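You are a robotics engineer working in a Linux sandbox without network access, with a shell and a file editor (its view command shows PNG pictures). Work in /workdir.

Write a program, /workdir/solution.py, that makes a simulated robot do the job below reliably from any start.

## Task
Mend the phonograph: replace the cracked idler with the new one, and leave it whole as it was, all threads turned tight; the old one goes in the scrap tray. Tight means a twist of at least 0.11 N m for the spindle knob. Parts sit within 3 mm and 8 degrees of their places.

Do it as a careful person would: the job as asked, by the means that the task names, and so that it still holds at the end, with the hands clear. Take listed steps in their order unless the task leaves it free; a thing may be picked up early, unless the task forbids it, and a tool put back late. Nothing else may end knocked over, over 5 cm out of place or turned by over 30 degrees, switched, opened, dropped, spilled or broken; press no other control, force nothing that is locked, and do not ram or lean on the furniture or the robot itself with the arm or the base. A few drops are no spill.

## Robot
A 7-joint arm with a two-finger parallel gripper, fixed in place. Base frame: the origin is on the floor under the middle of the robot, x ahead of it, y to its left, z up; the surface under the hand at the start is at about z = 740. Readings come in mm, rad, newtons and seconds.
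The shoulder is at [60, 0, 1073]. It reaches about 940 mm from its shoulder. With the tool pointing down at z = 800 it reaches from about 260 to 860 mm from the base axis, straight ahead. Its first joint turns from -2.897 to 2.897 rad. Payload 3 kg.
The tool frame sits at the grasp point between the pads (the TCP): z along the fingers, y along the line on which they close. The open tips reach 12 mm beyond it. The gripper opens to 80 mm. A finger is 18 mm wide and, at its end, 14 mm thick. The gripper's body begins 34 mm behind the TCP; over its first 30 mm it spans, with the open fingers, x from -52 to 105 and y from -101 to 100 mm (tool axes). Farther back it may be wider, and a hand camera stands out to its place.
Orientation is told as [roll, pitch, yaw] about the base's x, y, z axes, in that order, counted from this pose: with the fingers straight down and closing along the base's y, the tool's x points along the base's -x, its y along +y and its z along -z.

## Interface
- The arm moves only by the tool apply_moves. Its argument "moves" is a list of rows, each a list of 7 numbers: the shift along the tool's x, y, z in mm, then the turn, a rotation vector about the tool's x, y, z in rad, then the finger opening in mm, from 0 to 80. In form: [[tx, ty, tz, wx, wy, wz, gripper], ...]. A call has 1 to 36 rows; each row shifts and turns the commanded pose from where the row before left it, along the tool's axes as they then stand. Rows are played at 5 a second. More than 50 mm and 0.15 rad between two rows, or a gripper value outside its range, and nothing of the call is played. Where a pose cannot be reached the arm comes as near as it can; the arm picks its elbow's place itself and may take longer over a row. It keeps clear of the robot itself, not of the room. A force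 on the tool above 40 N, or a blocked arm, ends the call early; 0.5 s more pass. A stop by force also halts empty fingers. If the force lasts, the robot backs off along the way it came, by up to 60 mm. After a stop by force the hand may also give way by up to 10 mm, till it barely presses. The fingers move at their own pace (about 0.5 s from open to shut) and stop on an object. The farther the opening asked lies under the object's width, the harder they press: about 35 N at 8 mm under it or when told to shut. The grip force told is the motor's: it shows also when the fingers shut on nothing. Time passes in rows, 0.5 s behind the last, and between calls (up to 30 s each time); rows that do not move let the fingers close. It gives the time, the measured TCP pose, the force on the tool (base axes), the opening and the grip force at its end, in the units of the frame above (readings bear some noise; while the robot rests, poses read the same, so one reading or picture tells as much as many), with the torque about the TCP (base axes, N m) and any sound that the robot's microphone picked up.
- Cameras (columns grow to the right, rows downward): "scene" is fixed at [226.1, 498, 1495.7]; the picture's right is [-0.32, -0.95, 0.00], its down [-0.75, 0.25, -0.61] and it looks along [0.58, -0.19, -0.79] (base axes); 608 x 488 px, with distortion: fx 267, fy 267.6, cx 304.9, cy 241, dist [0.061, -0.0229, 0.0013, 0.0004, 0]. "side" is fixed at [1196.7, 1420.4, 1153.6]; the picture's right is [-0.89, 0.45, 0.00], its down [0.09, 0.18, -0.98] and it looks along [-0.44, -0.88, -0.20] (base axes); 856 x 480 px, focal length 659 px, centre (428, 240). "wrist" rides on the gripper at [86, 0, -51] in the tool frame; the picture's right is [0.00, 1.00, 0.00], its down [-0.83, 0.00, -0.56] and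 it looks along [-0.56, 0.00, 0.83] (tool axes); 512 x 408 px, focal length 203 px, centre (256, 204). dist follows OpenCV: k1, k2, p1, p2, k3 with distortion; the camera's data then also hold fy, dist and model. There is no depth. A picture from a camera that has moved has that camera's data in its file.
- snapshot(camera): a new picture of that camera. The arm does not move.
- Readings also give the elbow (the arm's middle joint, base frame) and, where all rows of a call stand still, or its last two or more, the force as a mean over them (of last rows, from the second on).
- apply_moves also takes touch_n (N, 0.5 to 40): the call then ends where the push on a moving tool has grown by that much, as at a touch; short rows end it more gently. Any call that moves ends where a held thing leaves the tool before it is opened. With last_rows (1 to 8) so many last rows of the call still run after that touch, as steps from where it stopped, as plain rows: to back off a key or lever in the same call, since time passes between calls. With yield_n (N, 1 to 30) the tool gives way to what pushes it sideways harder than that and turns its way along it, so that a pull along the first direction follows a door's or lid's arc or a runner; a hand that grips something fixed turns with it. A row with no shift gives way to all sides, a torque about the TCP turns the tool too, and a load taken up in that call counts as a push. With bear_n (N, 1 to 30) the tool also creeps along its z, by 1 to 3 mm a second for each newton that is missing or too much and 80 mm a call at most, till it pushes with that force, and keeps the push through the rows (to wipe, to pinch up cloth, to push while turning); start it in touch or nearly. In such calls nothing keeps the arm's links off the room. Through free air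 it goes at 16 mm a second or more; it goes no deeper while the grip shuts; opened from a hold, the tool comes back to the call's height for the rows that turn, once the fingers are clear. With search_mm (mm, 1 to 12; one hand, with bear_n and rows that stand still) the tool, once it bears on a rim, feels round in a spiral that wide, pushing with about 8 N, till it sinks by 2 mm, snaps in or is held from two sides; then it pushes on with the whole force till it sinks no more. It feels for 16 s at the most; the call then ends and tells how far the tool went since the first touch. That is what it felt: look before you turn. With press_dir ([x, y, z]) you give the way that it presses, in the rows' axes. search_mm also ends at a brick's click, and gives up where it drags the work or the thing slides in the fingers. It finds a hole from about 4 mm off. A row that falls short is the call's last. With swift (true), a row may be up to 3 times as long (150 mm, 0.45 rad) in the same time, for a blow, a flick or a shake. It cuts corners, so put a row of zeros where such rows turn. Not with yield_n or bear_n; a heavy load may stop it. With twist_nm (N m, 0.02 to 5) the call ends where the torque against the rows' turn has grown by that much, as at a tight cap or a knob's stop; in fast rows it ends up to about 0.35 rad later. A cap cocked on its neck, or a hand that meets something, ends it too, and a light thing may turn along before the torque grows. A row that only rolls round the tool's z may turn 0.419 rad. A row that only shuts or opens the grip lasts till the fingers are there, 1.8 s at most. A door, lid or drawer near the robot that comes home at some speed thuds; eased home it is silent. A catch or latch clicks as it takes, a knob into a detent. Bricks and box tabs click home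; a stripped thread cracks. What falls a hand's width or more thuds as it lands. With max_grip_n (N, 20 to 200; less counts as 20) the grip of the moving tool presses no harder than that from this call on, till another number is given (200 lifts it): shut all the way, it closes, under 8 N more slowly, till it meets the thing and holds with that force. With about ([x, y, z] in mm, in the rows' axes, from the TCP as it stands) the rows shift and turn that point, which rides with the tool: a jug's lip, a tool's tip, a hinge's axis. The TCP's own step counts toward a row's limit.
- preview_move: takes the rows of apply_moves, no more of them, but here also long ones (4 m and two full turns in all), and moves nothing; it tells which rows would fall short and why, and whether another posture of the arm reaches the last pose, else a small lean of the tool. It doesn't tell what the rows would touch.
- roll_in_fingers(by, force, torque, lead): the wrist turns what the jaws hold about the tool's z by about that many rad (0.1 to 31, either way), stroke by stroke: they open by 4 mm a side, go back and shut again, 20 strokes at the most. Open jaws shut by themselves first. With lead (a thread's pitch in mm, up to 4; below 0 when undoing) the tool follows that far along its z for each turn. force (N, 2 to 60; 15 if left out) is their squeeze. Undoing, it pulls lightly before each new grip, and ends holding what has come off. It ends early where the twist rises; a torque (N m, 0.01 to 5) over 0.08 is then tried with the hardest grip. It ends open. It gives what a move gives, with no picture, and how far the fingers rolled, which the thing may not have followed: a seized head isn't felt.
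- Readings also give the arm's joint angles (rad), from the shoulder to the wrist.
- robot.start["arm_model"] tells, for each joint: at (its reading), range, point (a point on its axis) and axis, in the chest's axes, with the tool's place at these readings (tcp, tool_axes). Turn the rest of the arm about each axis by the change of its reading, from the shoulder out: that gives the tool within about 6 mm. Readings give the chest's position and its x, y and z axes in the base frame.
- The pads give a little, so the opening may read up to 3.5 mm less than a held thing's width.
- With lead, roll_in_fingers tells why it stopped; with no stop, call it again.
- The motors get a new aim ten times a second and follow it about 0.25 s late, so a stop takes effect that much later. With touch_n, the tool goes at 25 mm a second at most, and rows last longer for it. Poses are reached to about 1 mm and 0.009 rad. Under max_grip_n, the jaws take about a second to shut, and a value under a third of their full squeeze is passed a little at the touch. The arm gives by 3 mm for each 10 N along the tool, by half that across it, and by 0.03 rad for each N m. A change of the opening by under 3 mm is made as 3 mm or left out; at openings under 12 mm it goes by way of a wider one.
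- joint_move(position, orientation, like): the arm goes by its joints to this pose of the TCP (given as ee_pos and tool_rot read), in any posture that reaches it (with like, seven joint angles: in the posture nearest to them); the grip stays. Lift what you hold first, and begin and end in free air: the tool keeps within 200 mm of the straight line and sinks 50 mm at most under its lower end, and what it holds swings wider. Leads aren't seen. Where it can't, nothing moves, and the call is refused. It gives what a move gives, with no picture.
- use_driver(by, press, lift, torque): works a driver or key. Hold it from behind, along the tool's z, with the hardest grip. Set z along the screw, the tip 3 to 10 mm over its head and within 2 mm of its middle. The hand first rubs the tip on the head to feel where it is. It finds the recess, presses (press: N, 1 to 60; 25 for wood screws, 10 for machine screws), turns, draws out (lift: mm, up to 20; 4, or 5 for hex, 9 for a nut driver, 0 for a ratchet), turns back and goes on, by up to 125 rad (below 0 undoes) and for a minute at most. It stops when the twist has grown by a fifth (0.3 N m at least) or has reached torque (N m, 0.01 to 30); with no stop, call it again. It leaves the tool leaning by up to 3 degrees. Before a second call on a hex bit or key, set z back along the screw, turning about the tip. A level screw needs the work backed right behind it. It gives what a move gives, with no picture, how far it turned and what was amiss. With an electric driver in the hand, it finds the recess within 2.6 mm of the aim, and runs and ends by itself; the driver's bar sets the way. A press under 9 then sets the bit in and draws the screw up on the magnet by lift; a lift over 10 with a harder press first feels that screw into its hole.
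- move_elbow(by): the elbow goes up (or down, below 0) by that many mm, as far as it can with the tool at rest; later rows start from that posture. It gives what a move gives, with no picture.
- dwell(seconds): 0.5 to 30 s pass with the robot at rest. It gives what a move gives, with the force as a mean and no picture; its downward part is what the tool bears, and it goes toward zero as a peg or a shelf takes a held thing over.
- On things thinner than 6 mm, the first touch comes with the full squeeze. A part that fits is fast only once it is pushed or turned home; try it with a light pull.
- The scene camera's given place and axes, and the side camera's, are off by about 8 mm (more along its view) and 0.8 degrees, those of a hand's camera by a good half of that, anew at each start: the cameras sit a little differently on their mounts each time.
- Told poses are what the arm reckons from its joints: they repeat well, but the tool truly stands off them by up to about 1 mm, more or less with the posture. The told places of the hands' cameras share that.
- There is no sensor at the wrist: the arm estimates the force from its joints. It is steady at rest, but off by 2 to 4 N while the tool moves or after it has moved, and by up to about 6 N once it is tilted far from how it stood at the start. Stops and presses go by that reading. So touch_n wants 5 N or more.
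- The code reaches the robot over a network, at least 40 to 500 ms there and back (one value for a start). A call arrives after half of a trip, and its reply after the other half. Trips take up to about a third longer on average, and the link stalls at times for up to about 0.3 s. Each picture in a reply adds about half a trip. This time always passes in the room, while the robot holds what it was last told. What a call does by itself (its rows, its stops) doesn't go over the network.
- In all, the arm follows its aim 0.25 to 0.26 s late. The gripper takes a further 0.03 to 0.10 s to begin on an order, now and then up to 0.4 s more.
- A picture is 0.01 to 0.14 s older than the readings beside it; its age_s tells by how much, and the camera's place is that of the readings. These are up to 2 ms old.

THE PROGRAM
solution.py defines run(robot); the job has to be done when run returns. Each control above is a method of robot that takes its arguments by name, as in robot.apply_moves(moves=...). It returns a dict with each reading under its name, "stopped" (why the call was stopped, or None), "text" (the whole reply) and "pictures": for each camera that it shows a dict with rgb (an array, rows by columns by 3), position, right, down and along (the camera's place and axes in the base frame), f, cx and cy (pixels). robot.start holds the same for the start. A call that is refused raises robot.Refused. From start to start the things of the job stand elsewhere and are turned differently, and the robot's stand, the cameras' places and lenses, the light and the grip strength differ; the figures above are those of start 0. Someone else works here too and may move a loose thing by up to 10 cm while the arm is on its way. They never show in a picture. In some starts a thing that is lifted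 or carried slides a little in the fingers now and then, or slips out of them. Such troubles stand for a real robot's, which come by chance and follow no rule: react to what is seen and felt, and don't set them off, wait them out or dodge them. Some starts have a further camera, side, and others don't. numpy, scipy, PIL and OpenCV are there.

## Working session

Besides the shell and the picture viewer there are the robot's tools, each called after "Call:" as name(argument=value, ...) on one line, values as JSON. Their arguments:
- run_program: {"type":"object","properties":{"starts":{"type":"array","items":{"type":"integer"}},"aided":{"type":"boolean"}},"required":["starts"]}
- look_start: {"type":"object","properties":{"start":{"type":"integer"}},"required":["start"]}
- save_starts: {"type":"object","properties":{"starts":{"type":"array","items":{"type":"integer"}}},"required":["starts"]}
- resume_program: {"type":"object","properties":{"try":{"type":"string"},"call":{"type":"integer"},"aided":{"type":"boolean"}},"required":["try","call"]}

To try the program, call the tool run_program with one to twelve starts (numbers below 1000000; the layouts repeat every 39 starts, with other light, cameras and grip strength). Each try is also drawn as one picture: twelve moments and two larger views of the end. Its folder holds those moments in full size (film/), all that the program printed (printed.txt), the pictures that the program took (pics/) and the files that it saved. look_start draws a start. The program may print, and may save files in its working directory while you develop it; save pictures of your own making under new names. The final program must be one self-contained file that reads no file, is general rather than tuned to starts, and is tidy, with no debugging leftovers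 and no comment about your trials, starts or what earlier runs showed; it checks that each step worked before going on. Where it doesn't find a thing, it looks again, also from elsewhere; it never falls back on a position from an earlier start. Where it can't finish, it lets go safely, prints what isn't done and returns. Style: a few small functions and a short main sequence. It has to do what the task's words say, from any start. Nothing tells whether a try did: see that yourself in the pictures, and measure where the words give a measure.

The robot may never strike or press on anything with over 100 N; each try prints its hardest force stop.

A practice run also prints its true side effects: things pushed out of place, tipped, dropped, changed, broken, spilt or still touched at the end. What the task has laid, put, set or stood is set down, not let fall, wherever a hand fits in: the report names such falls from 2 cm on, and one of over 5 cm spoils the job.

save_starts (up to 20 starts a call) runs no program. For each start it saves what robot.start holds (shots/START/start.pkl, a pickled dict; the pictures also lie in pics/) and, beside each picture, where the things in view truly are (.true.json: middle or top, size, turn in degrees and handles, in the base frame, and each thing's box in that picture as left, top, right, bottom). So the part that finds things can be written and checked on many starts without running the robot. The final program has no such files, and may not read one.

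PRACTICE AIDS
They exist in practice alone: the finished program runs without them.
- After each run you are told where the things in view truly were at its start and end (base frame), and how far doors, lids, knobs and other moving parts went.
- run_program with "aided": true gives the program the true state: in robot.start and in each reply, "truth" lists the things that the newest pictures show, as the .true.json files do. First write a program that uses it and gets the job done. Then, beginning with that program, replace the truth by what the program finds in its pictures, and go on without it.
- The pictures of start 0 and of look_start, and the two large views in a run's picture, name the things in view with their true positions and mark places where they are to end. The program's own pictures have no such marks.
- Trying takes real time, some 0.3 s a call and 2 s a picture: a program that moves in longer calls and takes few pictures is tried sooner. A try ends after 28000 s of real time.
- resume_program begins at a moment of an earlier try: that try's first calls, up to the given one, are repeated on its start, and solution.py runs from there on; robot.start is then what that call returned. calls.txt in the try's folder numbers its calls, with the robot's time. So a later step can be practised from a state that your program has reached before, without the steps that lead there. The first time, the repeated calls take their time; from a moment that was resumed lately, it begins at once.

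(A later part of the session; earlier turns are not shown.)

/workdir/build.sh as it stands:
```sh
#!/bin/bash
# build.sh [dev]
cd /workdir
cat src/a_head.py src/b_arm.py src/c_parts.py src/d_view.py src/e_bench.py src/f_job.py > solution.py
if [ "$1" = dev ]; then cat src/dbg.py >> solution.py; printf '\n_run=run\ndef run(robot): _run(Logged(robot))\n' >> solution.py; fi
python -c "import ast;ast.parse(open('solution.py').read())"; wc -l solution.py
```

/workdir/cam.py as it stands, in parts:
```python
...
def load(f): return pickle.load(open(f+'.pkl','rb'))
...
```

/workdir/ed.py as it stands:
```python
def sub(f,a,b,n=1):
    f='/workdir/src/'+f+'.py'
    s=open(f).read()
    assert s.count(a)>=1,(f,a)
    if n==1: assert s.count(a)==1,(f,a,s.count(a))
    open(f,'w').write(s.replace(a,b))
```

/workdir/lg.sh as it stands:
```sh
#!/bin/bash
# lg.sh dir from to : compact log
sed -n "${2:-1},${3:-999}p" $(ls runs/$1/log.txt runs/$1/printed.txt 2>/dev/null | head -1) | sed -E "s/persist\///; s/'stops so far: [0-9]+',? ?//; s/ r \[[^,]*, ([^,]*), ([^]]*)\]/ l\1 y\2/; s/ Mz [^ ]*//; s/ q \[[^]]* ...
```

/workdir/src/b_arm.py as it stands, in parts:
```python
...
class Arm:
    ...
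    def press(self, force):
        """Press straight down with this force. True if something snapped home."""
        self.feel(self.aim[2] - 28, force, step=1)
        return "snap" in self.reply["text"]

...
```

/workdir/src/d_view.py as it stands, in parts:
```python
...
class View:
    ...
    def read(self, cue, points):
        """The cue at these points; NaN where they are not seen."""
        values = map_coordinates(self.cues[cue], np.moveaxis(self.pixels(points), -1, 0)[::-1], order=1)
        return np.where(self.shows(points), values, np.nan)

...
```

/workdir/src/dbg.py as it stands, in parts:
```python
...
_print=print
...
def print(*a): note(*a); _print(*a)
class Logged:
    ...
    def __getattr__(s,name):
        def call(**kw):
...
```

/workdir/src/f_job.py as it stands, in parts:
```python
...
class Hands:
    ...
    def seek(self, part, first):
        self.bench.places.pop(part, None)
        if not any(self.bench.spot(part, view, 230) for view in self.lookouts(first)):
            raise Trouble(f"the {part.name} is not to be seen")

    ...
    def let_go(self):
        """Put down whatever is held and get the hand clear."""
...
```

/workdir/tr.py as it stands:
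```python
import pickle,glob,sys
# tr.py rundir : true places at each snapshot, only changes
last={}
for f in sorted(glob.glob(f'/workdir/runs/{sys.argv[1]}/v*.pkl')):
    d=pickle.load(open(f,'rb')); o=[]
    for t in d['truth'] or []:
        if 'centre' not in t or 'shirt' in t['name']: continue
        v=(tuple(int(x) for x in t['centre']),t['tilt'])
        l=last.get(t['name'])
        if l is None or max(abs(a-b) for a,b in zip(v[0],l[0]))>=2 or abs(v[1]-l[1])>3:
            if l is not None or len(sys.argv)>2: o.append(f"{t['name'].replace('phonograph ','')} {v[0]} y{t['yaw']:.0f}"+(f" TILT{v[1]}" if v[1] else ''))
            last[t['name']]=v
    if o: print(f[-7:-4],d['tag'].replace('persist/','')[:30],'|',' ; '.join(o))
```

Call:
resume_program(try="024_start60", call=225, aided=true)

```text
start 60: the program ran to its end; ended at 518 s after 142 calls; force stops 0; side effects: none; picture: runs/025_start60/film.png
truly, at the start (base frame, mm): phonograph case middle [693.0, 238.0, 797.0], turned 94.0 degrees; new idler middle [717.0, 435.0, 753.0], turned 90.0 degrees; phonograph platter middle [691.0, 198.0, 814.0], turned 94.0 degrees; spindle knob middle [691.0, 198.0, 844.0], turned 94.0 degrees; scrap tray top [647.0, 555.0, 753.0], turned 90.0 degrees; phonograph leaflet middle [422.0, 225.0, 873.0], turned 90.0 degrees; project board middle [687.0, 225.0, 744.0], turned 90.0 degrees
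truly, at the end (base frame, mm): phonograph case middle [693.0, 238.0, 797.0], turned 93.0 degrees; new idler middle [729.0, 242.0, 797.0], turned -161.0 degrees; phonograph platter middle [690.0, 198.0, 814.0], turned 92.0 degrees; spindle knob middle [690.0, 198.0, 845.0], turned -12.0 degrees; cracked idler middle [647.0, 555.0, 757.0], turned -72.0 degrees; scrap tray top [647.0, 555.0, 753.0], turned 90.0 degrees; project board middle [687.0, 225.0, 744.0], turned 90.0 degrees; phonograph leaflet middle [422.0, 225.0, 873.0], turned 90.0 degrees; scrap tray middle [647.0, 555.0, 761.0], turned 90.0 degrees
open (-0.064, 0.008, 0.845, 0.1)
shut (-0.07, 0.006, 0.845, 24.1)
0 -0.21 (-0.2, 0.006, 0.849, 23.5) None []
1 -0.21 (-0.197, 0.005, 0.855, 24.3) None []
2 -0.21 (-0.197, 0.005, 0.861, 23.9) None []
3 -0.1 (-0.097, 0.005, 0.873, 23.8) None []
4 -0.11 (-0.117, 0.007, 0.878, 24.1) None []
5 -0.12 (-0.112, 0.004, 0.885, 23.6) None []
6 -0.14 (-0.133, 0.009, 0.899, 24.0) None []
7 -0.16 (-0.143, 0.005, 0.903, 24.3) None []
8 -0.21 (-0.207, 0.005, 0.913, 24.0) None []
9 -0.22 (-0.21, 0.0, 0.917, 24.0) None []
10 -0.26 (-0.248, 0.007, 0.949, 24.0) None []
11 -0.04 (-0.027, 0.007, 0.979, 24.3) None []
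12 -0.16 (-0.138, 0.004, 1.009, 24.3) None []
13 0.08 (0.1, 0.008, 1.044, 23.5) None []
14 -0.14 (-0.133, 0.005, 1.068, 24.0) None []
15 -0.13 (-0.102, 0.004, 1.105, 23.8) None []
open (-0.021, 0.007, 1.105, 0.0)
```

```bash
cd /workdir && cat > solution.py <<'E'
import numpy as np
def run(robot):
    def sweep(name,g,step,n=24):
        robot.apply_moves(moves=[[0,0,0,0,0,0,g]])
        v=[robot.apply_moves(moves=[[0,0,0,0,0,step,g]]) for _ in range(n)]
        m=np.array([x['moment'][2] for x in v])
        t=[t for t in robot.snapshot(camera='wrist')['truth'] if t['name']=='spindle knob']
        print(name,m.mean().round(3),(m.std()/n**.5).round(3),m.tolist(),v[-1]['finger_force'],t[0]['yaw'],t[0]['centre'],[l for x in v for l in x['text'].split('\n') if 'heard' in l or 'stopped' in l])
    sweep('open cw',40,0.05)
    sweep('open ccw',40,-0.05)
    sweep('light cw',25,0.05)
    sweep('open ccw',40,-0.05)
    sweep('hard cw',0,0.05)
    sweep('open ccw',40,-0.05)
E
```

```text
(no output)
```

Call:
resume_program(try="024_start60", call=225, aided=true)

```text
start 60: the program ran to its end; ended at 526 s after 156 calls; force stops 0; side effects: none; picture: runs/026_start60/film.png
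truly, at the start (base frame, mm): phonograph case middle [693.0, 238.0, 797.0], turned 94.0 degrees; new idler middle [717.0, 435.0, 753.0], turned 90.0 degrees; phonograph platter middle [691.0, 198.0, 814.0], turned 94.0 degrees; spindle knob middle [691.0, 198.0, 844.0], turned 94.0 degrees; scrap tray top [647.0, 555.0, 753.0], turned 90.0 degrees; phonograph leaflet middle [422.0, 225.0, 873.0], turned 90.0 degrees; project board middle [687.0, 225.0, 744.0], turned 90.0 degrees
truly, at the end (base frame, mm): phonograph case middle [693.0, 238.0, 797.0], turned 93.0 degrees; phonograph platter middle [690.0, 198.0, 814.0], turned 92.0 degrees; spindle knob middle [690.0, 198.0, 844.0], turned -29.0 degrees; cracked idler middle [647.0, 555.0, 757.0], turned -72.0 degrees; scrap tray top [647.0, 555.0, 753.0], turned 90.0 degrees; project board middle [687.0, 225.0, 744.0], turned 90.0 degrees; phonograph leaflet middle [422.0, 225.0, 873.0], turned 90.0 degrees; scrap tray middle [647.0, 555.0, 761.0], turned 90.0 degrees
open cw -0.003 0.019 [-0.09, -0.13, 0.05, 0.03, -0.06, 0.19, 0.01, -0.07, -0.22, 0.02, 0.02, 0.14, 0.04, 0.01, -0.05, -0.15, 0.1, -0.08, -0.1, 0.09, -0.03, 0.07, 0.04, 0.09] 0.0 -27.0 [690.0, 198.0, 844.0] []
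open ccw 0.002 0.021 [0.16, -0.05, -0.22, 0.03, 0.03, 0.01, -0.22, -0.03, 0.04, 0.01, 0.07, 0.03, 0.09, 0.03, -0.04, 0.01, 0.15, 0.07, 0.22, -0.06, -0.07, -0.01, -0.06, -0.15] 0.0 -27.0 [690.0, 198.0, 844.0] []
light cw 0.24 0.02 [0.31, 0.39, 0.33, 0.38, 0.32, 0.41, 0.18, 0.2, 0.21, 0.2, 0.11, 0.25, 0.1, 0.07, 0.37, 0.23, 0.19, 0.22, 0.1, 0.33, 0.18, 0.19, 0.29, 0.2] 20.3 -29.0 [690.0, 198.0, 844.0] []
open ccw -0.017 0.018 [-0.08, -0.09, -0.05, -0.21, 0.22, -0.04, -0.06, 0.1, -0.01, -0.03, 0.07, -0.04, 0.07, -0.01, -0.09, -0.17, 0.03, 0.0, 0.01, -0.03, 0.09, 0.02, -0.11, 0.0] 0.0 -29.0 [690.0, 198.0, 844.0] []
hard cw 0.286 0.02 [0.12, 0.5, 0.38, 0.27, 0.44, 0.29, 0.22, 0.28, 0.3, 0.12, 0.19, 0.26, 0.18, 0.33, 0.36, 0.27, 0.51, 0.28, 0.23, 0.18, 0.32, 0.25, 0.31, 0.28] 24.7 -29.0 [690.0, 198.0, 844.0] []
open ccw -0.002 0.014 [0.02, 0.07, -0.11, -0.07, 0.12, 0.0, -0.01, -0.06, 0.04, -0.09, -0.04, 0.06, 0.13, 0.02, -0.07, 0.02, 0.1, -0.09, -0.04, 0.0, -0.08, 0.04, -0.04, 0.03] 0.0 -29.0 [690.0, 198.0, 844.0] []
```

```bash
cd /workdir && python - <<'E'
from ed import sub
sub('f_job','arm.press(18) or arm.press(29)','arm.press(18) or arm.press(27)')
sub('f_job','''        self.lean = 0.0     # with which the held part was taken
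''','''        self.lean = 0.0                     # with which the held part was taken
        self.mishap = self.arm.position     # where something last went wrong
''')
sub('f_job','self.seek(part, arm.position)','self.seek(part, self.mishap)')
sub('f_job','''            hands.let_go()
    raise Trouble
''','''            hands.mishap = hands.arm.position
            hands.let_go()
    raise Trouble
''')
E
./build.sh dev
```

```text
973 solution.py
```

Call:
run_program(starts=[70,71,72,73,74,75,76,77,78,79,80,81], aided=true)

```text
start 70: the program ran to its end; ended at 422 s after 229 calls; force stops 0; side effects: none; picture: runs/027_start70/film.png
truly, at the start (base frame, mm): phonograph case middle [683.0, 136.0, 797.0], turned 82.0 degrees; new idler middle [717.0, 335.0, 753.0], turned 90.0 degrees; phonograph platter middle [673.0, 97.0, 814.0], turned 82.0 degrees; spindle knob middle [673.0, 97.0, 844.0], turned 82.0 degrees; scrap tray top [647.0, 455.0, 753.0], turned 90.0 degrees; phonograph leaflet middle [422.0, 125.0, 873.0], turned 90.0 degrees
truly, at the end (base frame, mm): phonograph case middle [684.0, 136.0, 797.0], turned 82.0 degrees; new idler middle [720.0, 132.0, 797.0], turned 176.0 degrees; phonograph platter middle [674.0, 97.0, 814.0], turned 81.0 degrees; spindle knob middle [673.0, 97.0, 844.0], turned -36.0 degrees; cracked idler middle [648.0, 453.0, 757.0], turned 105.0 degrees; scrap tray top [647.0, 455.0, 753.0], turned 90.0 degrees; project board middle [687.0, 125.0, 744.0], turned 90.0 degrees; phonograph leaflet middle [422.0, 125.0, 873.0], turned 90.0 degrees; scrap tray middle [647.0, 455.0, 761.0], turned 90.0 degrees
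The phonograph is mended.

start 71: the program ran to its end; ended at 402 s after 230 calls; force stops 0; side effects: none; picture: runs/027_start71/film.png
truly, at the start (base frame, mm): phonograph case middle [604.0, 127.0, 797.0], turned 92.0 degrees; new idler middle [667.0, 335.0, 753.0], turned 90.0 degrees; phonograph platter middle [600.0, 87.0, 814.0], turned 92.0 degrees; spindle knob middle [600.0, 87.0, 844.0], turned 92.0 degrees; scrap tray top [597.0, 455.0, 753.0], turned 90.0 degrees; phonograph leaflet middle [372.0, 125.0, 873.0], turned 90.0 degrees; scrap tray middle [597.0, 455.0, 761.0], turned 90.0 degrees
truly, at the end (base frame, mm): phonograph case middle [603.0, 128.0, 797.0], turned 91.0 degrees; new idler middle [639.0, 131.0, 797.0], turned 170.0 degrees; phonograph platter middle [599.0, 88.0, 814.0], turned 90.0 degrees; spindle knob middle [599.0, 88.0, 844.0], turned -31.0 degrees; cracked idler middle [596.0, 457.0, 757.0], turned 114.0 degrees; scrap tray top [597.0, 455.0, 753.0], turned 90.0 degrees; project board middle [637.0, 125.0, 744.0], turned 90.0 degrees; phonograph leaflet middle [372.0, 125.0, 873.0], turned 90.0 degrees; scrap tray middle [597.0, 455.0, 761.0], turned 90.0 degrees
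The phonograph is mended.

start 72: the program ran to its end; ended at 413 s after 241 calls; force stops 1, the hardest at 40 N; side effects: none; picture: runs/027_start72/film.png
truly, at the start (base frame, mm): phonograph case middle [664.0, 296.0, 797.0], turned 88.0 degrees; new idler middle [667.0, 485.0, 753.0], turned 90.0 degrees; phonograph platter middle [658.0, 256.0, 814.0], turned 88.0 degrees; spindle knob middle [658.0, 256.0, 844.0], turned 88.0 degrees; scrap tray top [597.0, 605.0, 753.0], turned 90.0 degrees
truly, at the end (base frame, mm): phonograph case middle [664.0, 296.0, 797.0], turned 88.0 degrees; new idler middle [701.0, 296.0, 797.0], turned 170.0 degrees; phonograph platter middle [658.0, 255.0, 814.0], turned 89.0 degrees; spindle knob middle [658.0, 256.0, 844.0], turned -27.0 degrees; cracked idler middle [597.0, 605.0, 757.0], turned -72.0 degrees; scrap tray top [597.0, 605.0, 753.0], turned 90.0 degrees; project board middle [637.0, 275.0, 744.0], turned 90.0 degrees; phonograph leaflet middle [372.0, 275.0, 873.0], turned 90.0 degrees; scrap tray middle [597.0, 605.0, 761.0], turned 90.0 degrees
The phonograph is mended.

start 73: the program ran to its end; ended at 420 s after 232 calls; force stops 0; side effects: none; picture: runs/027_start73/film.png
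truly, at the start (base frame, mm): phonograph case middle [667.0, 190.0, 797.0], turned 97.0 degrees; new idler middle [717.0, 385.0, 753.0], turned 90.0 degrees; phonograph platter middle [667.0, 149.0, 814.0], turned 97.0 degrees; spindle knob middle [667.0, 149.0, 844.0], turned 97.0 degrees; scrap tray top [647.0, 505.0, 753.0], turned 90.0 degrees; phonograph leaflet middle [422.0, 175.0, 873.0], turned 90.0 degrees
truly, at the end (base frame, mm): phonograph case middle [667.0, 190.0, 797.0], turned 96.0 degrees; new idler middle [704.0, 196.0, 797.0], turned -179.0 degrees; phonograph platter middle [666.0, 150.0, 814.0], turned 93.0 degrees; spindle knob middle [666.0, 150.0, 844.0], turned -25.0 degrees; cracked idler middle [646.0, 507.0, 757.0], turned 44.0 degrees; scrap tray top [647.0, 505.0, 753.0], turned 90.0 degrees; project board middle [687.0, 175.0, 744.0], turned 90.0 degrees; phonograph leaflet middle [422.0, 175.0, 873.0], turned 90.0 degrees; scrap tray middle [647.0, 505.0, 761.0], turned 90.0 degrees
The phonograph is mended.

start 74: the program ran to its end; ended at 391 s after 234 calls; force stops 0; side effects: none; picture: runs/027_start74/film.png
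truly, at the start (base frame, mm): phonograph case middle [718.0, 185.0, 797.0], turned 89.0 degrees; new idler middle [717.0, 385.0, 753.0], turned 90.0 degrees; phonograph platter middle [712.0, 146.0, 814.0], turned 89.0 degrees; spindle knob middle [712.0, 146.0, 844.0], turned 89.0 degrees; scrap tray top [647.0, 505.0, 753.0], turned 90.0 degrees; phonograph leaflet middle [422.0, 175.0, 873.0], turned 90.0 degrees
truly, at the end (base frame, mm): phonograph case middle [718.0, 186.0, 797.0], turned 89.0 degrees; new idler middle [755.0, 187.0, 797.0], turned 73.0 degrees; phonograph platter middle [712.0, 146.0, 814.0], turned 85.0 degrees; spindle knob middle [712.0, 146.0, 844.0], turned -32.0 degrees; cracked idler middle [648.0, 504.0, 757.0], turned 111.0 degrees; scrap tray top [647.0, 505.0, 753.0], turned 90.0 degrees; project board middle [687.0, 175.0, 744.0], turned 90.0 degrees; phonograph leaflet middle [422.0, 175.0, 873.0], turned 90.0 degrees; scrap tray middle [647.0, 505.0, 761.0], turned 90.0 degrees
The phonograph is mended.

start 75: the program ran to its end; ended at 412 s after 233 calls; force stops 0; side effects: none; picture: runs/027_start75/film.png
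truly, at the start (base frame, mm): phonograph case middle [714.0, 89.0, 797.0], turned 90.0 degrees; new idler middle [717.0, 285.0, 753.0], turned 90.0 degrees; phonograph platter middle [710.0, 49.0, 814.0], turned 90.0 degrees; spindle knob middle [709.0, 49.0, 844.0], turned 90.0 degrees; scrap tray top [647.0, 405.0, 753.0], turned 90.0 degrees; phonograph leaflet middle [422.0, 75.0, 873.0], turned 90.0 degrees; project board middle [687.0, 75.0, 744.0], turned 90.0 degrees
truly, at the end (base frame, mm): phonograph case middle [714.0, 89.0, 797.0], turned 90.0 degrees; new idler middle [751.0, 90.0, 797.0], turned 176.0 degrees; phonograph platter middle [710.0, 48.0, 814.0], turned 90.0 degrees; spindle knob middle [709.0, 49.0, 844.0], turned -36.0 degrees; cracked idler middle [647.0, 404.0, 757.0], turned 50.0 degrees; scrap tray top [648.0, 405.0, 753.0], turned 90.0 degrees; project board middle [687.0, 75.0, 744.0], turned 90.0 degrees; phonograph leaflet middle [422.0, 75.0, 873.0], turned 90.0 degrees; scrap tray middle [648.0, 405.0, 761.0], turned 90.0 degrees
The phonograph is mended.

start 76: the program ran to its end; ended at 381 s after 231 calls; force stops 0; side effects: none; picture: runs/027_start76/film.png
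truly, at the start (base frame, mm): phonograph case middle [637.0, 125.0, 797.0], turned 90.0 degrees; new idler middle [667.0, 335.0, 753.0], turned 90.0 degrees; phonograph platter middle [632.0, 85.0, 814.0], turned 90.0 degrees; spindle knob middle [632.0, 85.0, 844.0], turned 90.0 degrees; scrap tray top [597.0, 455.0, 753.0], turned 90.0 degrees; phonograph leaflet middle [372.0, 125.0, 873.0], turned 90.0 degrees; scrap tray middle [597.0, 455.0, 761.0], turned 90.0 degrees; project board middle [637.0, 125.0, 744.0], turned 90.0 degrees
truly, at the end (base frame, mm): phonograph case middle [637.0, 125.0, 797.0], turned 90.0 degrees; new idler middle [673.0, 127.0, 797.0], turned 170.0 degrees; phonograph platter middle [631.0, 86.0, 814.0], turned 89.0 degrees; spindle knob middle [631.0, 85.0, 844.0], turned -34.0 degrees; cracked idler middle [597.0, 455.0, 757.0], turned -132.0 degrees; scrap tray top [597.0, 455.0, 753.0], turned 90.0 degrees; project board middle [637.0, 125.0, 744.0], turned 90.0 degrees; phonograph leaflet middle [372.0, 125.0, 873.0], turned 90.0 degrees; scrap tray middle [597.0, 455.0, 761.0], turned 90.0 degrees
The phonograph is mended.

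start 77: the program ran to its end; ended at 416 s after 236 calls; force stops 0; side effects: none; picture: runs/027_start77/film.png
truly, at the start (base frame, mm): phonograph case middle [637.0, 125.0, 797.0], turned 90.0 degrees; new idler middle [667.0, 335.0, 753.0], turned 90.0 degrees; phonograph platter middle [632.0, 85.0, 814.0], turned 90.0 degrees; spindle knob middle [632.0, 85.0, 844.0], turned 90.0 degrees; scrap tray top [597.0, 455.0, 753.0], turned 90.0 degrees; phonograph leaflet middle [372.0, 125.0, 873.0], turned 90.0 degrees; project board middle [637.0, 125.0, 744.0], turned 90.0 degrees
truly, at the end (base frame, mm): phonograph case middle [637.0, 125.0, 797.0], turned 90.0 degrees; new idler middle [673.0, 127.0, 797.0], turned 170.0 degrees; phonograph platter middle [631.0, 86.0, 814.0], turned 89.0 degrees; spindle knob middle [631.0, 85.0, 844.0], turned 4.0 degrees; cracked idler middle [597.0, 455.0, 757.0], turned -133.0 degrees; scrap tray top [597.0, 455.0, 753.0], turned 90.0 degrees; project board middle [637.0, 125.0, 744.0], turned 90.0 degrees; phonograph leaflet middle [372.0, 125.0, 873.0], turned 90.0 degrees; scrap tray middle [597.0, 455.0, 761.0], turned 90.0 degrees
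The phonograph is mended.

start 78: the program ran to its end; ended at 418 s after 233 calls; force stops 0; side effects: none; picture: runs/027_start78/film.png
truly, at the start (base frame, mm): phonograph case middle [630.0, 284.0, 797.0], turned 94.0 degrees; new idler middle [667.0, 485.0, 753.0], turned 90.0 degrees; phonograph platter middle [628.0, 244.0, 814.0], turned 94.0 degrees; spindle knob middle [628.0, 244.0, 844.0], turned 94.0 degrees; scrap tray top [597.0, 605.0, 753.0], turned 90.0 degrees
truly, at the end (base frame, mm): phonograph case middle [630.0, 284.0, 797.0], turned 94.0 degrees; new idler middle [666.0, 288.0, 797.0], turned -179.0 degrees; phonograph platter middle [627.0, 243.0, 814.0], turned 95.0 degrees; spindle knob middle [627.0, 243.0, 844.0], turned -23.0 degrees; cracked idler middle [597.0, 605.0, 757.0], turned -71.0 degrees; scrap tray top [597.0, 605.0, 753.0], turned 90.0 degrees; project board middle [637.0, 275.0, 744.0], turned 90.0 degrees; phonograph leaflet middle [372.0, 275.0, 873.0], turned 90.0 degrees; scrap tray middle [597.0, 605.0, 761.0], turned 90.0 degrees
The phonograph is mended.

start 79: the program ran to its end; ended at 418 s after 236 calls; force stops 0; side effects: none; picture: runs/027_start79/film.png
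truly, at the start (base frame, mm): phonograph case middle [661.0, 275.0, 797.0], turned 92.0 degrees; new idler middle [667.0, 485.0, 753.0], turned 90.0 degrees; phonograph platter middle [657.0, 235.0, 814.0], turned 92.0 degrees; spindle knob middle [657.0, 235.0, 844.0], turned 92.0 degrees; scrap tray top [597.0, 605.0, 753.0], turned 90.0 degrees; phonograph leaflet middle [372.0, 275.0, 873.0], turned 90.0 degrees; scrap tray middle [597.0, 605.0, 761.0], turned 90.0 degrees
truly, at the end (base frame, mm): phonograph case middle [660.0, 275.0, 797.0], turned 92.0 degrees; new idler middle [697.0, 278.0, 797.0], turned 175.0 degrees; phonograph platter middle [656.0, 234.0, 814.0], turned 93.0 degrees; spindle knob middle [657.0, 234.0, 844.0], turned -24.0 degrees; cracked idler middle [596.0, 606.0, 757.0], turned -73.0 degrees; scrap tray top [597.0, 605.0, 753.0], turned 90.0 degrees; project board middle [637.0, 275.0, 744.0], turned 90.0 degrees; phonograph leaflet middle [372.0, 275.0, 873.0], turned 90.0 degrees; scrap tray middle [597.0, 605.0, 761.0], turned 90.0 degrees
The phonograph is mended.

start 80: the program ran to its end; ended at 416 s after 229 calls; force stops 0; side effects: none; picture: runs/027_start80/film.png
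truly, at the start (base frame, mm): phonograph case middle [661.0, 134.0, 797.0], turned 87.0 degrees; new idler middle [667.0, 335.0, 753.0], turned 90.0 degrees; phonograph platter middle [654.0, 95.0, 814.0], turned 87.0 degrees; spindle knob middle [654.0, 95.0, 844.0], turned 87.0 degrees; scrap tray top [597.0, 455.0, 753.0], turned 90.0 degrees; phonograph leaflet middle [372.0, 125.0, 873.0], turned 90.0 degrees; project board middle [637.0, 125.0, 744.0], turned 90.0 degrees
truly, at the end (base frame, mm): phonograph case middle [660.0, 134.0, 797.0], turned 87.0 degrees; new idler middle [697.0, 135.0, 797.0], turned -179.0 degrees; phonograph platter middle [653.0, 94.0, 814.0], turned 81.0 degrees; spindle knob middle [653.0, 95.0, 844.0], turned -34.0 degrees; cracked idler middle [596.0, 455.0, 757.0], turned 110.0 degrees; scrap tray top [597.0, 455.0, 753.0], turned 90.0 degrees; project board middle [637.0, 125.0, 744.0], turned 90.0 degrees; phonograph leaflet middle [372.0, 125.0, 873.0], turned 90.0 degrees; scrap tray middle [597.0, 455.0, 761.0], turned 90.0 degrees
The phonograph is mended.

start 81: the program ran to its end; ended at 448 s after 237 calls; force stops 0; side effects: none; picture: runs/027_start81/film.png
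truly, at the start (base frame, mm): phonograph case middle [731.0, 181.0, 797.0], turned 94.0 degrees; new idler middle [767.0, 385.0, 753.0], turned 90.0 degrees; phonograph platter middle [729.0, 141.0, 814.0], turned 94.0 degrees; spindle knob middle [729.0, 141.0, 844.0], turned 94.0 degrees; scrap tray top [697.0, 505.0, 753.0], turned 90.0 degrees; phonograph leaflet middle [472.0, 175.0, 873.0], turned 90.0 degrees
truly, at the end (base frame, mm): phonograph case middle [731.0, 182.0, 797.0], turned 94.0 degrees; new idler middle [768.0, 187.0, 797.0], turned -69.0 degrees; phonograph platter middle [729.0, 142.0, 814.0], turned 94.0 degrees; spindle knob middle [729.0, 141.0, 844.0], turned -29.0 degrees; cracked idler middle [697.0, 505.0, 757.0], turned -66.0 degrees; scrap tray top [697.0, 505.0, 753.0], turned 90.0 degrees; project board middle [737.0, 175.0, 744.0], turned 90.0 degrees; phonograph leaflet middle [472.0, 175.0, 873.0], turned 90.0 degrees; scrap tray middle [697.0, 505.0, 761.0], turned 90.0 degrees
The phonograph is mended.
```

```bash
cd /workdir && grep -n "passed its limit" -B3 -A2 runs/027_start72/log.txt | cut -c1-330; echo; n=$(grep -n "screw_on/slip_on" runs/027_start77/log.txt | head -1 | cut -d: -f1); ./lg.sh 027_start77 $n 999 210 | grep -v "turn_knob/grip\|turn_knob/move\|grip/stay"; python tr.py 027_start77 | tail -4; grep -h "tighten" runs/027_start*/log.txt | sed -E "s/.*(fingers rolled: [-0-9.]*).*(strokes: [0-9]*).*/\1 \2/" | sort | uniq -c
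```

```text
149-149 persist/press_on/slip_on/travel/lower/feel {'touch_n': 6.0} t 249.4 p [701.7, 296.0, 828.6] e [0.4, -0.3, -0.1] r [-0.002, 0.0, 0.402] F [1.3, 0.5, 2.5] Mz 0.09 w 13.9 30.6 q [-0.03, 0.01] el 1238 
150-150 persist/press_on/slip_on/lower/feel {'touch_n': 6.0} t 251.8 p [702.2, 296.6, 817.0] e [0.9, 0.3, 7.0] r [-0.002, 0.0, 0.402] F [1.7, 0.3, 0.9] Mz 0.05 w 13.9 31.0 q [-0.03, 0.02] el 1231 ['stopped in row 8: TOUCH']
151-151 persist/press_on/press/feel {'touch_n': 18} t 254.8 p [702.2, 296.9, 816.6] e [0.9, 0.6, 27.6] r [-0.002, -0.007, 0.401] F [2.1, -0.6, 1.4] Mz -0.03 w 13.9 31.1 q [-0.03, 0.02] el 1232 ['stopped in row 12: TOUCH']
152:152 persist/press_on/press/feel {'touch_n': 27} t 258.5 p [702.6, 296.9, 814.5] e [1.3, 0.6, 25.9] r [0.0, -0.004, 0.401] F [0.5, -1.3, 5.0] Mz -0.15 w 13.9 30.9 q [-0.03, 0.02] el 1230 ['stops so far: 1, the hardest at 40 N', 'stopped in row 16: the force on the tool passed its limit at 40 N (the readings are from after the
153-153 persist/press_on/release/grip/stay  t 259.7 p [702.3, 296.7, 814.4] e [-0.3, -0.2, -0.1] r [0.0, -0.002, 0.401] F [0.52, -1.36, 1.09] Mz -0.1 w 24.0 0.0 q [-0.03, 0.02] el 1230 ['stops so far: 1, the hardest at 40 N']
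154-154 persist/press_on/confirm/rise/move  t 260.5 p [703.1, 297.7, 848.8] e [0.5, 0.8, -0.7] r [0.0, -0.004, 0.401] F [-0.8, -1.2, 2.2] Mz -0.01 w 24.0 0.1 q [-0.03, 0.02] el 1246 ['stops so far: 1, the hardest at 40 N']

181 pass_over/rise/move t 306.0 p [725.8,-109.8,875.6] e [-0.7,-0.2,0.1] l-0.002 y0.148 F [0.2,-0.2,-0.4] w 26.5 33.7 el 1281 
182 travel/pass_over/move t 308.5 p [632.5,84.5,876.1] e [0.2,-0.5,0.6] l0.004 y0.147 F [0.0,-0.6,0.0] w 26.5 34.1 el 1336 
183 travel/lower/feel t 309.8 p [632.8,84.8,869.4] e [0.5,-0.2,0.2] l0.004 y0.147 F [1.1,-0.7,0.8] w 26.5 34.0 el 1334 
184 slip_on/lower/feel t 311.7 p [632.0,84.7,859.7] e [-0.3,-0.3,12.1] l0.004 y0.147 F [0.0,-0.7,1.0] w 26.5 33.9 el 1330 ['TOUCH']
185 slip_on/lower/feel t 313.1 p [632.0,84.7,859.7] e [-0.3,-0.3,12.1] l0.004 y0.147 F [0.1,-0.7,1.4] w 26.5 33.8 el 1330 ['TOUCH']
186 screw_on/roll {'bear_n': 5} t 315.1 p [631.9,84.6,859.4] e [-0.4,-0.4,-0.3] l0.001 y-1.853 F [-0.4,-1.4,4.7] w 26.5 33.9 el 1325 
188 confirm/rise/move t 317.5 p [631.8,84.7,892.4] e [-0.5,-0.3,-2.3] l0.001 y-1.853 F [0.9,-0.1,-0.3] w 36.7 0.0 el 1338 
189 confirm/inspect/look snapshot
191 screw_on/turn_knob/roll t 322.6 p [631.6,85.0,891.7] e [-0.5,0.2,-0.6] l0.002 y-2.529 F [-0.1,-0.7,-0.1] w 36.7 0.1 el 1341 
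192 turn_knob/lower/move t 323.5 p [631.8,85.4,883.2] e [-0.1,0.4,-0.3] l0.0 y-2.531 F [1.4,-1.1,1.1] w 36.7 0.1 el 1337 
193 turn_knob/lower/feel t 325.3 p [631.8,85.3,859.5] e [-0.1,0.3,-0.4] l0.0 y-2.531 F [1.3,-1.7,0.7] w 36.7 0.1 el 1327 
196 screw_on/turn_knob/roll {'bear_n': 5} t 332.1 p [632.1,84.7,859.0] e [0.3,-0.3,-0.0] l-0.002 y-1.852 F [-1.2,-1.6,5.4] w 26.5 33.8 el 1321 
198 screw_on/turn_knob/roll t 337.1 p [631.9,85.0,857.6] e [-0.0,0.1,-1.4] l0.002 y-2.535 F [0.0,-1.4,-0.7] w 37.4 0.0 el 1323 
201 screw_on/turn_knob/roll t 342.7 p [632.2,85.0,856.4] e [0.3,0.1,-1.2] l0.002 y-1.859 F [0.3,-0.8,0.2] w 26.5 20.6 el 1321 
203 screw_on/turn_knob/roll t 347.3 p [631.7,85.3,855.7] e [-0.3,0.4,-1.5] l0.002 y-2.529 F [0.4,-0.7,-0.8] w 36.7 0.0 el 1324 
206 screw_on/turn_knob/roll t 352.9 p [631.9,84.8,856.6] e [-0.0,-0.1,-0.3] l0.002 y-1.855 F [-0.8,0.9,2.7] w 26.9 19.8 el 1320 
208 screw_on/turn_knob/roll t 357.5 p [631.5,84.6,856.3] e [-0.4,-0.2,-0.2] l-0.002 y-2.532 F [-0.3,-1.2,0.6] w 37.1 0.1 el 1324 
211 screw_on/turn_knob/roll t 363.2 p [631.8,85.0,855.8] e [0.0,-0.0,-0.3] l-0.002 y-1.858 F [-0.8,-0.9,3.2] w 26.9 19.5 el 1321 
213 screw_on/turn_knob/roll t 367.6 p [631.6,84.7,855.8] e [-0.3,-0.2,0.1] l0.0 y-2.531 F [1.2,-0.8,0.5] w 37.1 0.1 el 1323 
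216 screw_on/turn_knob/roll t 373.2 p [632.2,85.8,855.0] e [0.1,0.9,-0.3] l0.0 y-1.854 F [-0.4,-0.8,-0.7] w 26.9 19.5 el 1319 
218 screw_on/turn_knob/roll t 377.6 p [632.0,85.9,855.1] e [-0.1,0.7,-0.1] l-0.002 y-2.524 F [0.0,-0.8,0.2] w 37.1 0.1 el 1323 
221 screw_on/turn_knob/roll t 383.3 p [631.8,84.8,853.9] e [-0.1,-0.1,-0.5] l0.002 y-1.855 F [-0.5,-0.9,3.0] w 27.3 19.5 el 1320 
223 screw_on/turn_knob/roll t 387.9 p [632.0,84.6,853.3] e [0.2,-0.3,-0.7] l0.003 y-2.532 F [0.9,0.0,-0.2] w 37.4 0.0 el 1323 
226 screw_on/turn_knob/roll t 393.0 p [631.7,84.6,853.3] e [-0.2,-0.3,-0.3] l0.002 y-1.855 F [0.4,-3.7,0.4] w 26.5 16.5 el 1319 
228 screw_on/roll t 396.2 p [631.9,84.1,853.0] e [-0.0,-0.8,-0.6] l0.0 y0.852 F [-0.3,-1.5,0.1] w 37.4 0.1 el 1327 
229 screw_on/move t 397.3 p [631.8,84.4,853.0] e [-0.1,-0.6,-0.6] l0.0 y0.843 F [-0.4,-0.7,0.3] w 37.4 0.1 el 1327 
230 screw_on/<genexpr>/tighten {'by': 6.0,'torque': 0.2,'lead': 1.0,'force': 30} t 409.0 p [632.2,85.4,853.2] e [0.3,0.6,-0.2] l-0.002 y0.7 F [-0.24,-0.6,0.26] w 42.5 0.2 el 1328 ['fingers rolled: 0.035','strok
231 screw_on/rise/move t 409.9 p [632.1,85.5,878.4] e [-0.1,0.1,-0.2] l-0.002 y0.7 F [-0.9,-0.9,0.2] w 42.5 0.1 el 1339 
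232 screw_on/touch_top/move t 411.3 p [632.1,85.1,875.2] e [0.2,0.1,0.1] l-0.002 y0.7 F [0.2,-1.2,0.4] w 0.0 26.0 el 1337 
233 screw_on/touch_top/feel t 413.2 p [632.2,85.3,865.1] e [0.3,0.3,15.0] l-0.002 y0.7 F [0.2,-0.9,0.9] w 0.0 26.5 el 1333 ['TOUCH']
234 touch_top/rise/move t 414.2 p [631.0,85.2,874.9] e [-0.9,0.2,-0.2] l-0.002 y0.7 F [-0.6,0.1,-0.1] w 0.0 26.0 el 1338 
235 let_go/rise/move t 415.1 p [631.5,85.2,919.8] e [-0.2,0.1,0.1] l-0.002 y0.7 F [0.2,-1.1,0.5] w 0.0 26.2 el 1353 
236 let_go/move t 415.9 p [631.6,85.2,919.6] e [-0.1,0.1,-0.1] l-0.002 y0.7 F [0.7,-0.8,0.0] w 0.0 26.5 el 1353 
The phonograph is mended.
151 press_on/confirm/inspect/look | idler cap (674, 127, 808) y84
167 put_on/confirm/inspect/look | platter (632, 85, 814) y89
171 screw_on/take/approach/inspect | spindle knob (726, -109, 757) y3
189 screw_on/confirm/inspect/look | spindle knob (632, 85, 850) y-111
      1 fingers rolled: 0.0 strokes: 2
     11 fingers rolled: 0.035 strokes: 2
```

```bash
cd /workdir && cp -r src src_027 && cat > src/inject.py <<'E'
# ---- development only: let parts go in mid carry, to exercise the recovery
class Dropper(Logged):
    def __init__(s, robot):
        super().__init__(robot); s.rng=np.random.default_rng(int(abs(robot.start['pictures']['wrist']['rgb'].astype(int).sum())%10**6)); s.count=0
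    def apply_moves(s, **kw):
        import sys
        arm=sys._getframe(1).f_locals['self']; rows=kw['moves']; call=Logged.__getattr__(s,'apply_moves')
        if arm.held and len(kw)==1 and len(rows)>=3 and s.count<3 and s.rng.random()<0.012*len(rows):
            k=int(s.rng.integers(0,len(rows)-1)); s.count+=1; w=arm.held.width
            rows=[list(r) for r in rows[:k+2]]
            for r in rows[k:]: r[6]=w+6
            r=call(moves=rows+[[0,0,0,0,0,0,w+6]]); r=dict(call(moves=[[0,0,0,0,0,0,0]]))
            t=[t for t in s.r.snapshot(camera='wrist')['truth']+s.r.snapshot(camera='scene')['truth'] if arm.held.name in t['name']]; s.n+=2
            _print('DROP',arm.held.name,r['ee_pos'],{k:v for k,v in t[0].items() if k not in('name','box','size','handles')} if t else None)
            r['stopped']='the held thing left the tool; the commanded pose is now the measured one'
            return r
        return call(**kw)
E
cat > build.sh <<'E'
#!/bin/bash
# build.sh [dev|inject]
cd /workdir
cat src/a_head.py src/b_arm.py src/c_parts.py src/d_view.py src/e_bench.py src/f_job.py > solution.py
if [ "$1" = dev ]; then cat src/dbg.py >> solution.py; printf '\n_run=run\ndef run(robot): _run(Logged(robot))\n' >> solution.py; fi
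if [ "$1" = inject ]; then cat src/dbg.py src/inject.py >> solution.py; printf '\n_run=run\ndef run(robot): _run(Dropper(robot))\n' >> solution.py; fi
python -c "import ast;ast.parse(open('solution.py').read())"; wc -l solution.py
E
./build.sh inject; python - <<'E'
import pickle
print(pickle.load(open('/workdir/runs/027_start77/v171.pkl','rb'))['truth'][:2])
E
```

```text
990 solution.py
[{'name': 'phonograph case', 'centre': [637.0, 125.0, 797.0], 'size': [290.0, 220.0, 97.0], 'yaw': 90.0, 'tilt': 0, 'foot_top_z': [749.0, 846.0]}, {'name': 'new idler', 'centre': [673.0, 127.0, 797.0], 'size': [44.0, 44.0, 9.0], 'yaw': 170.0, 'tilt': 0, 'foot_top_z': [793.0, 802.0]}]
```

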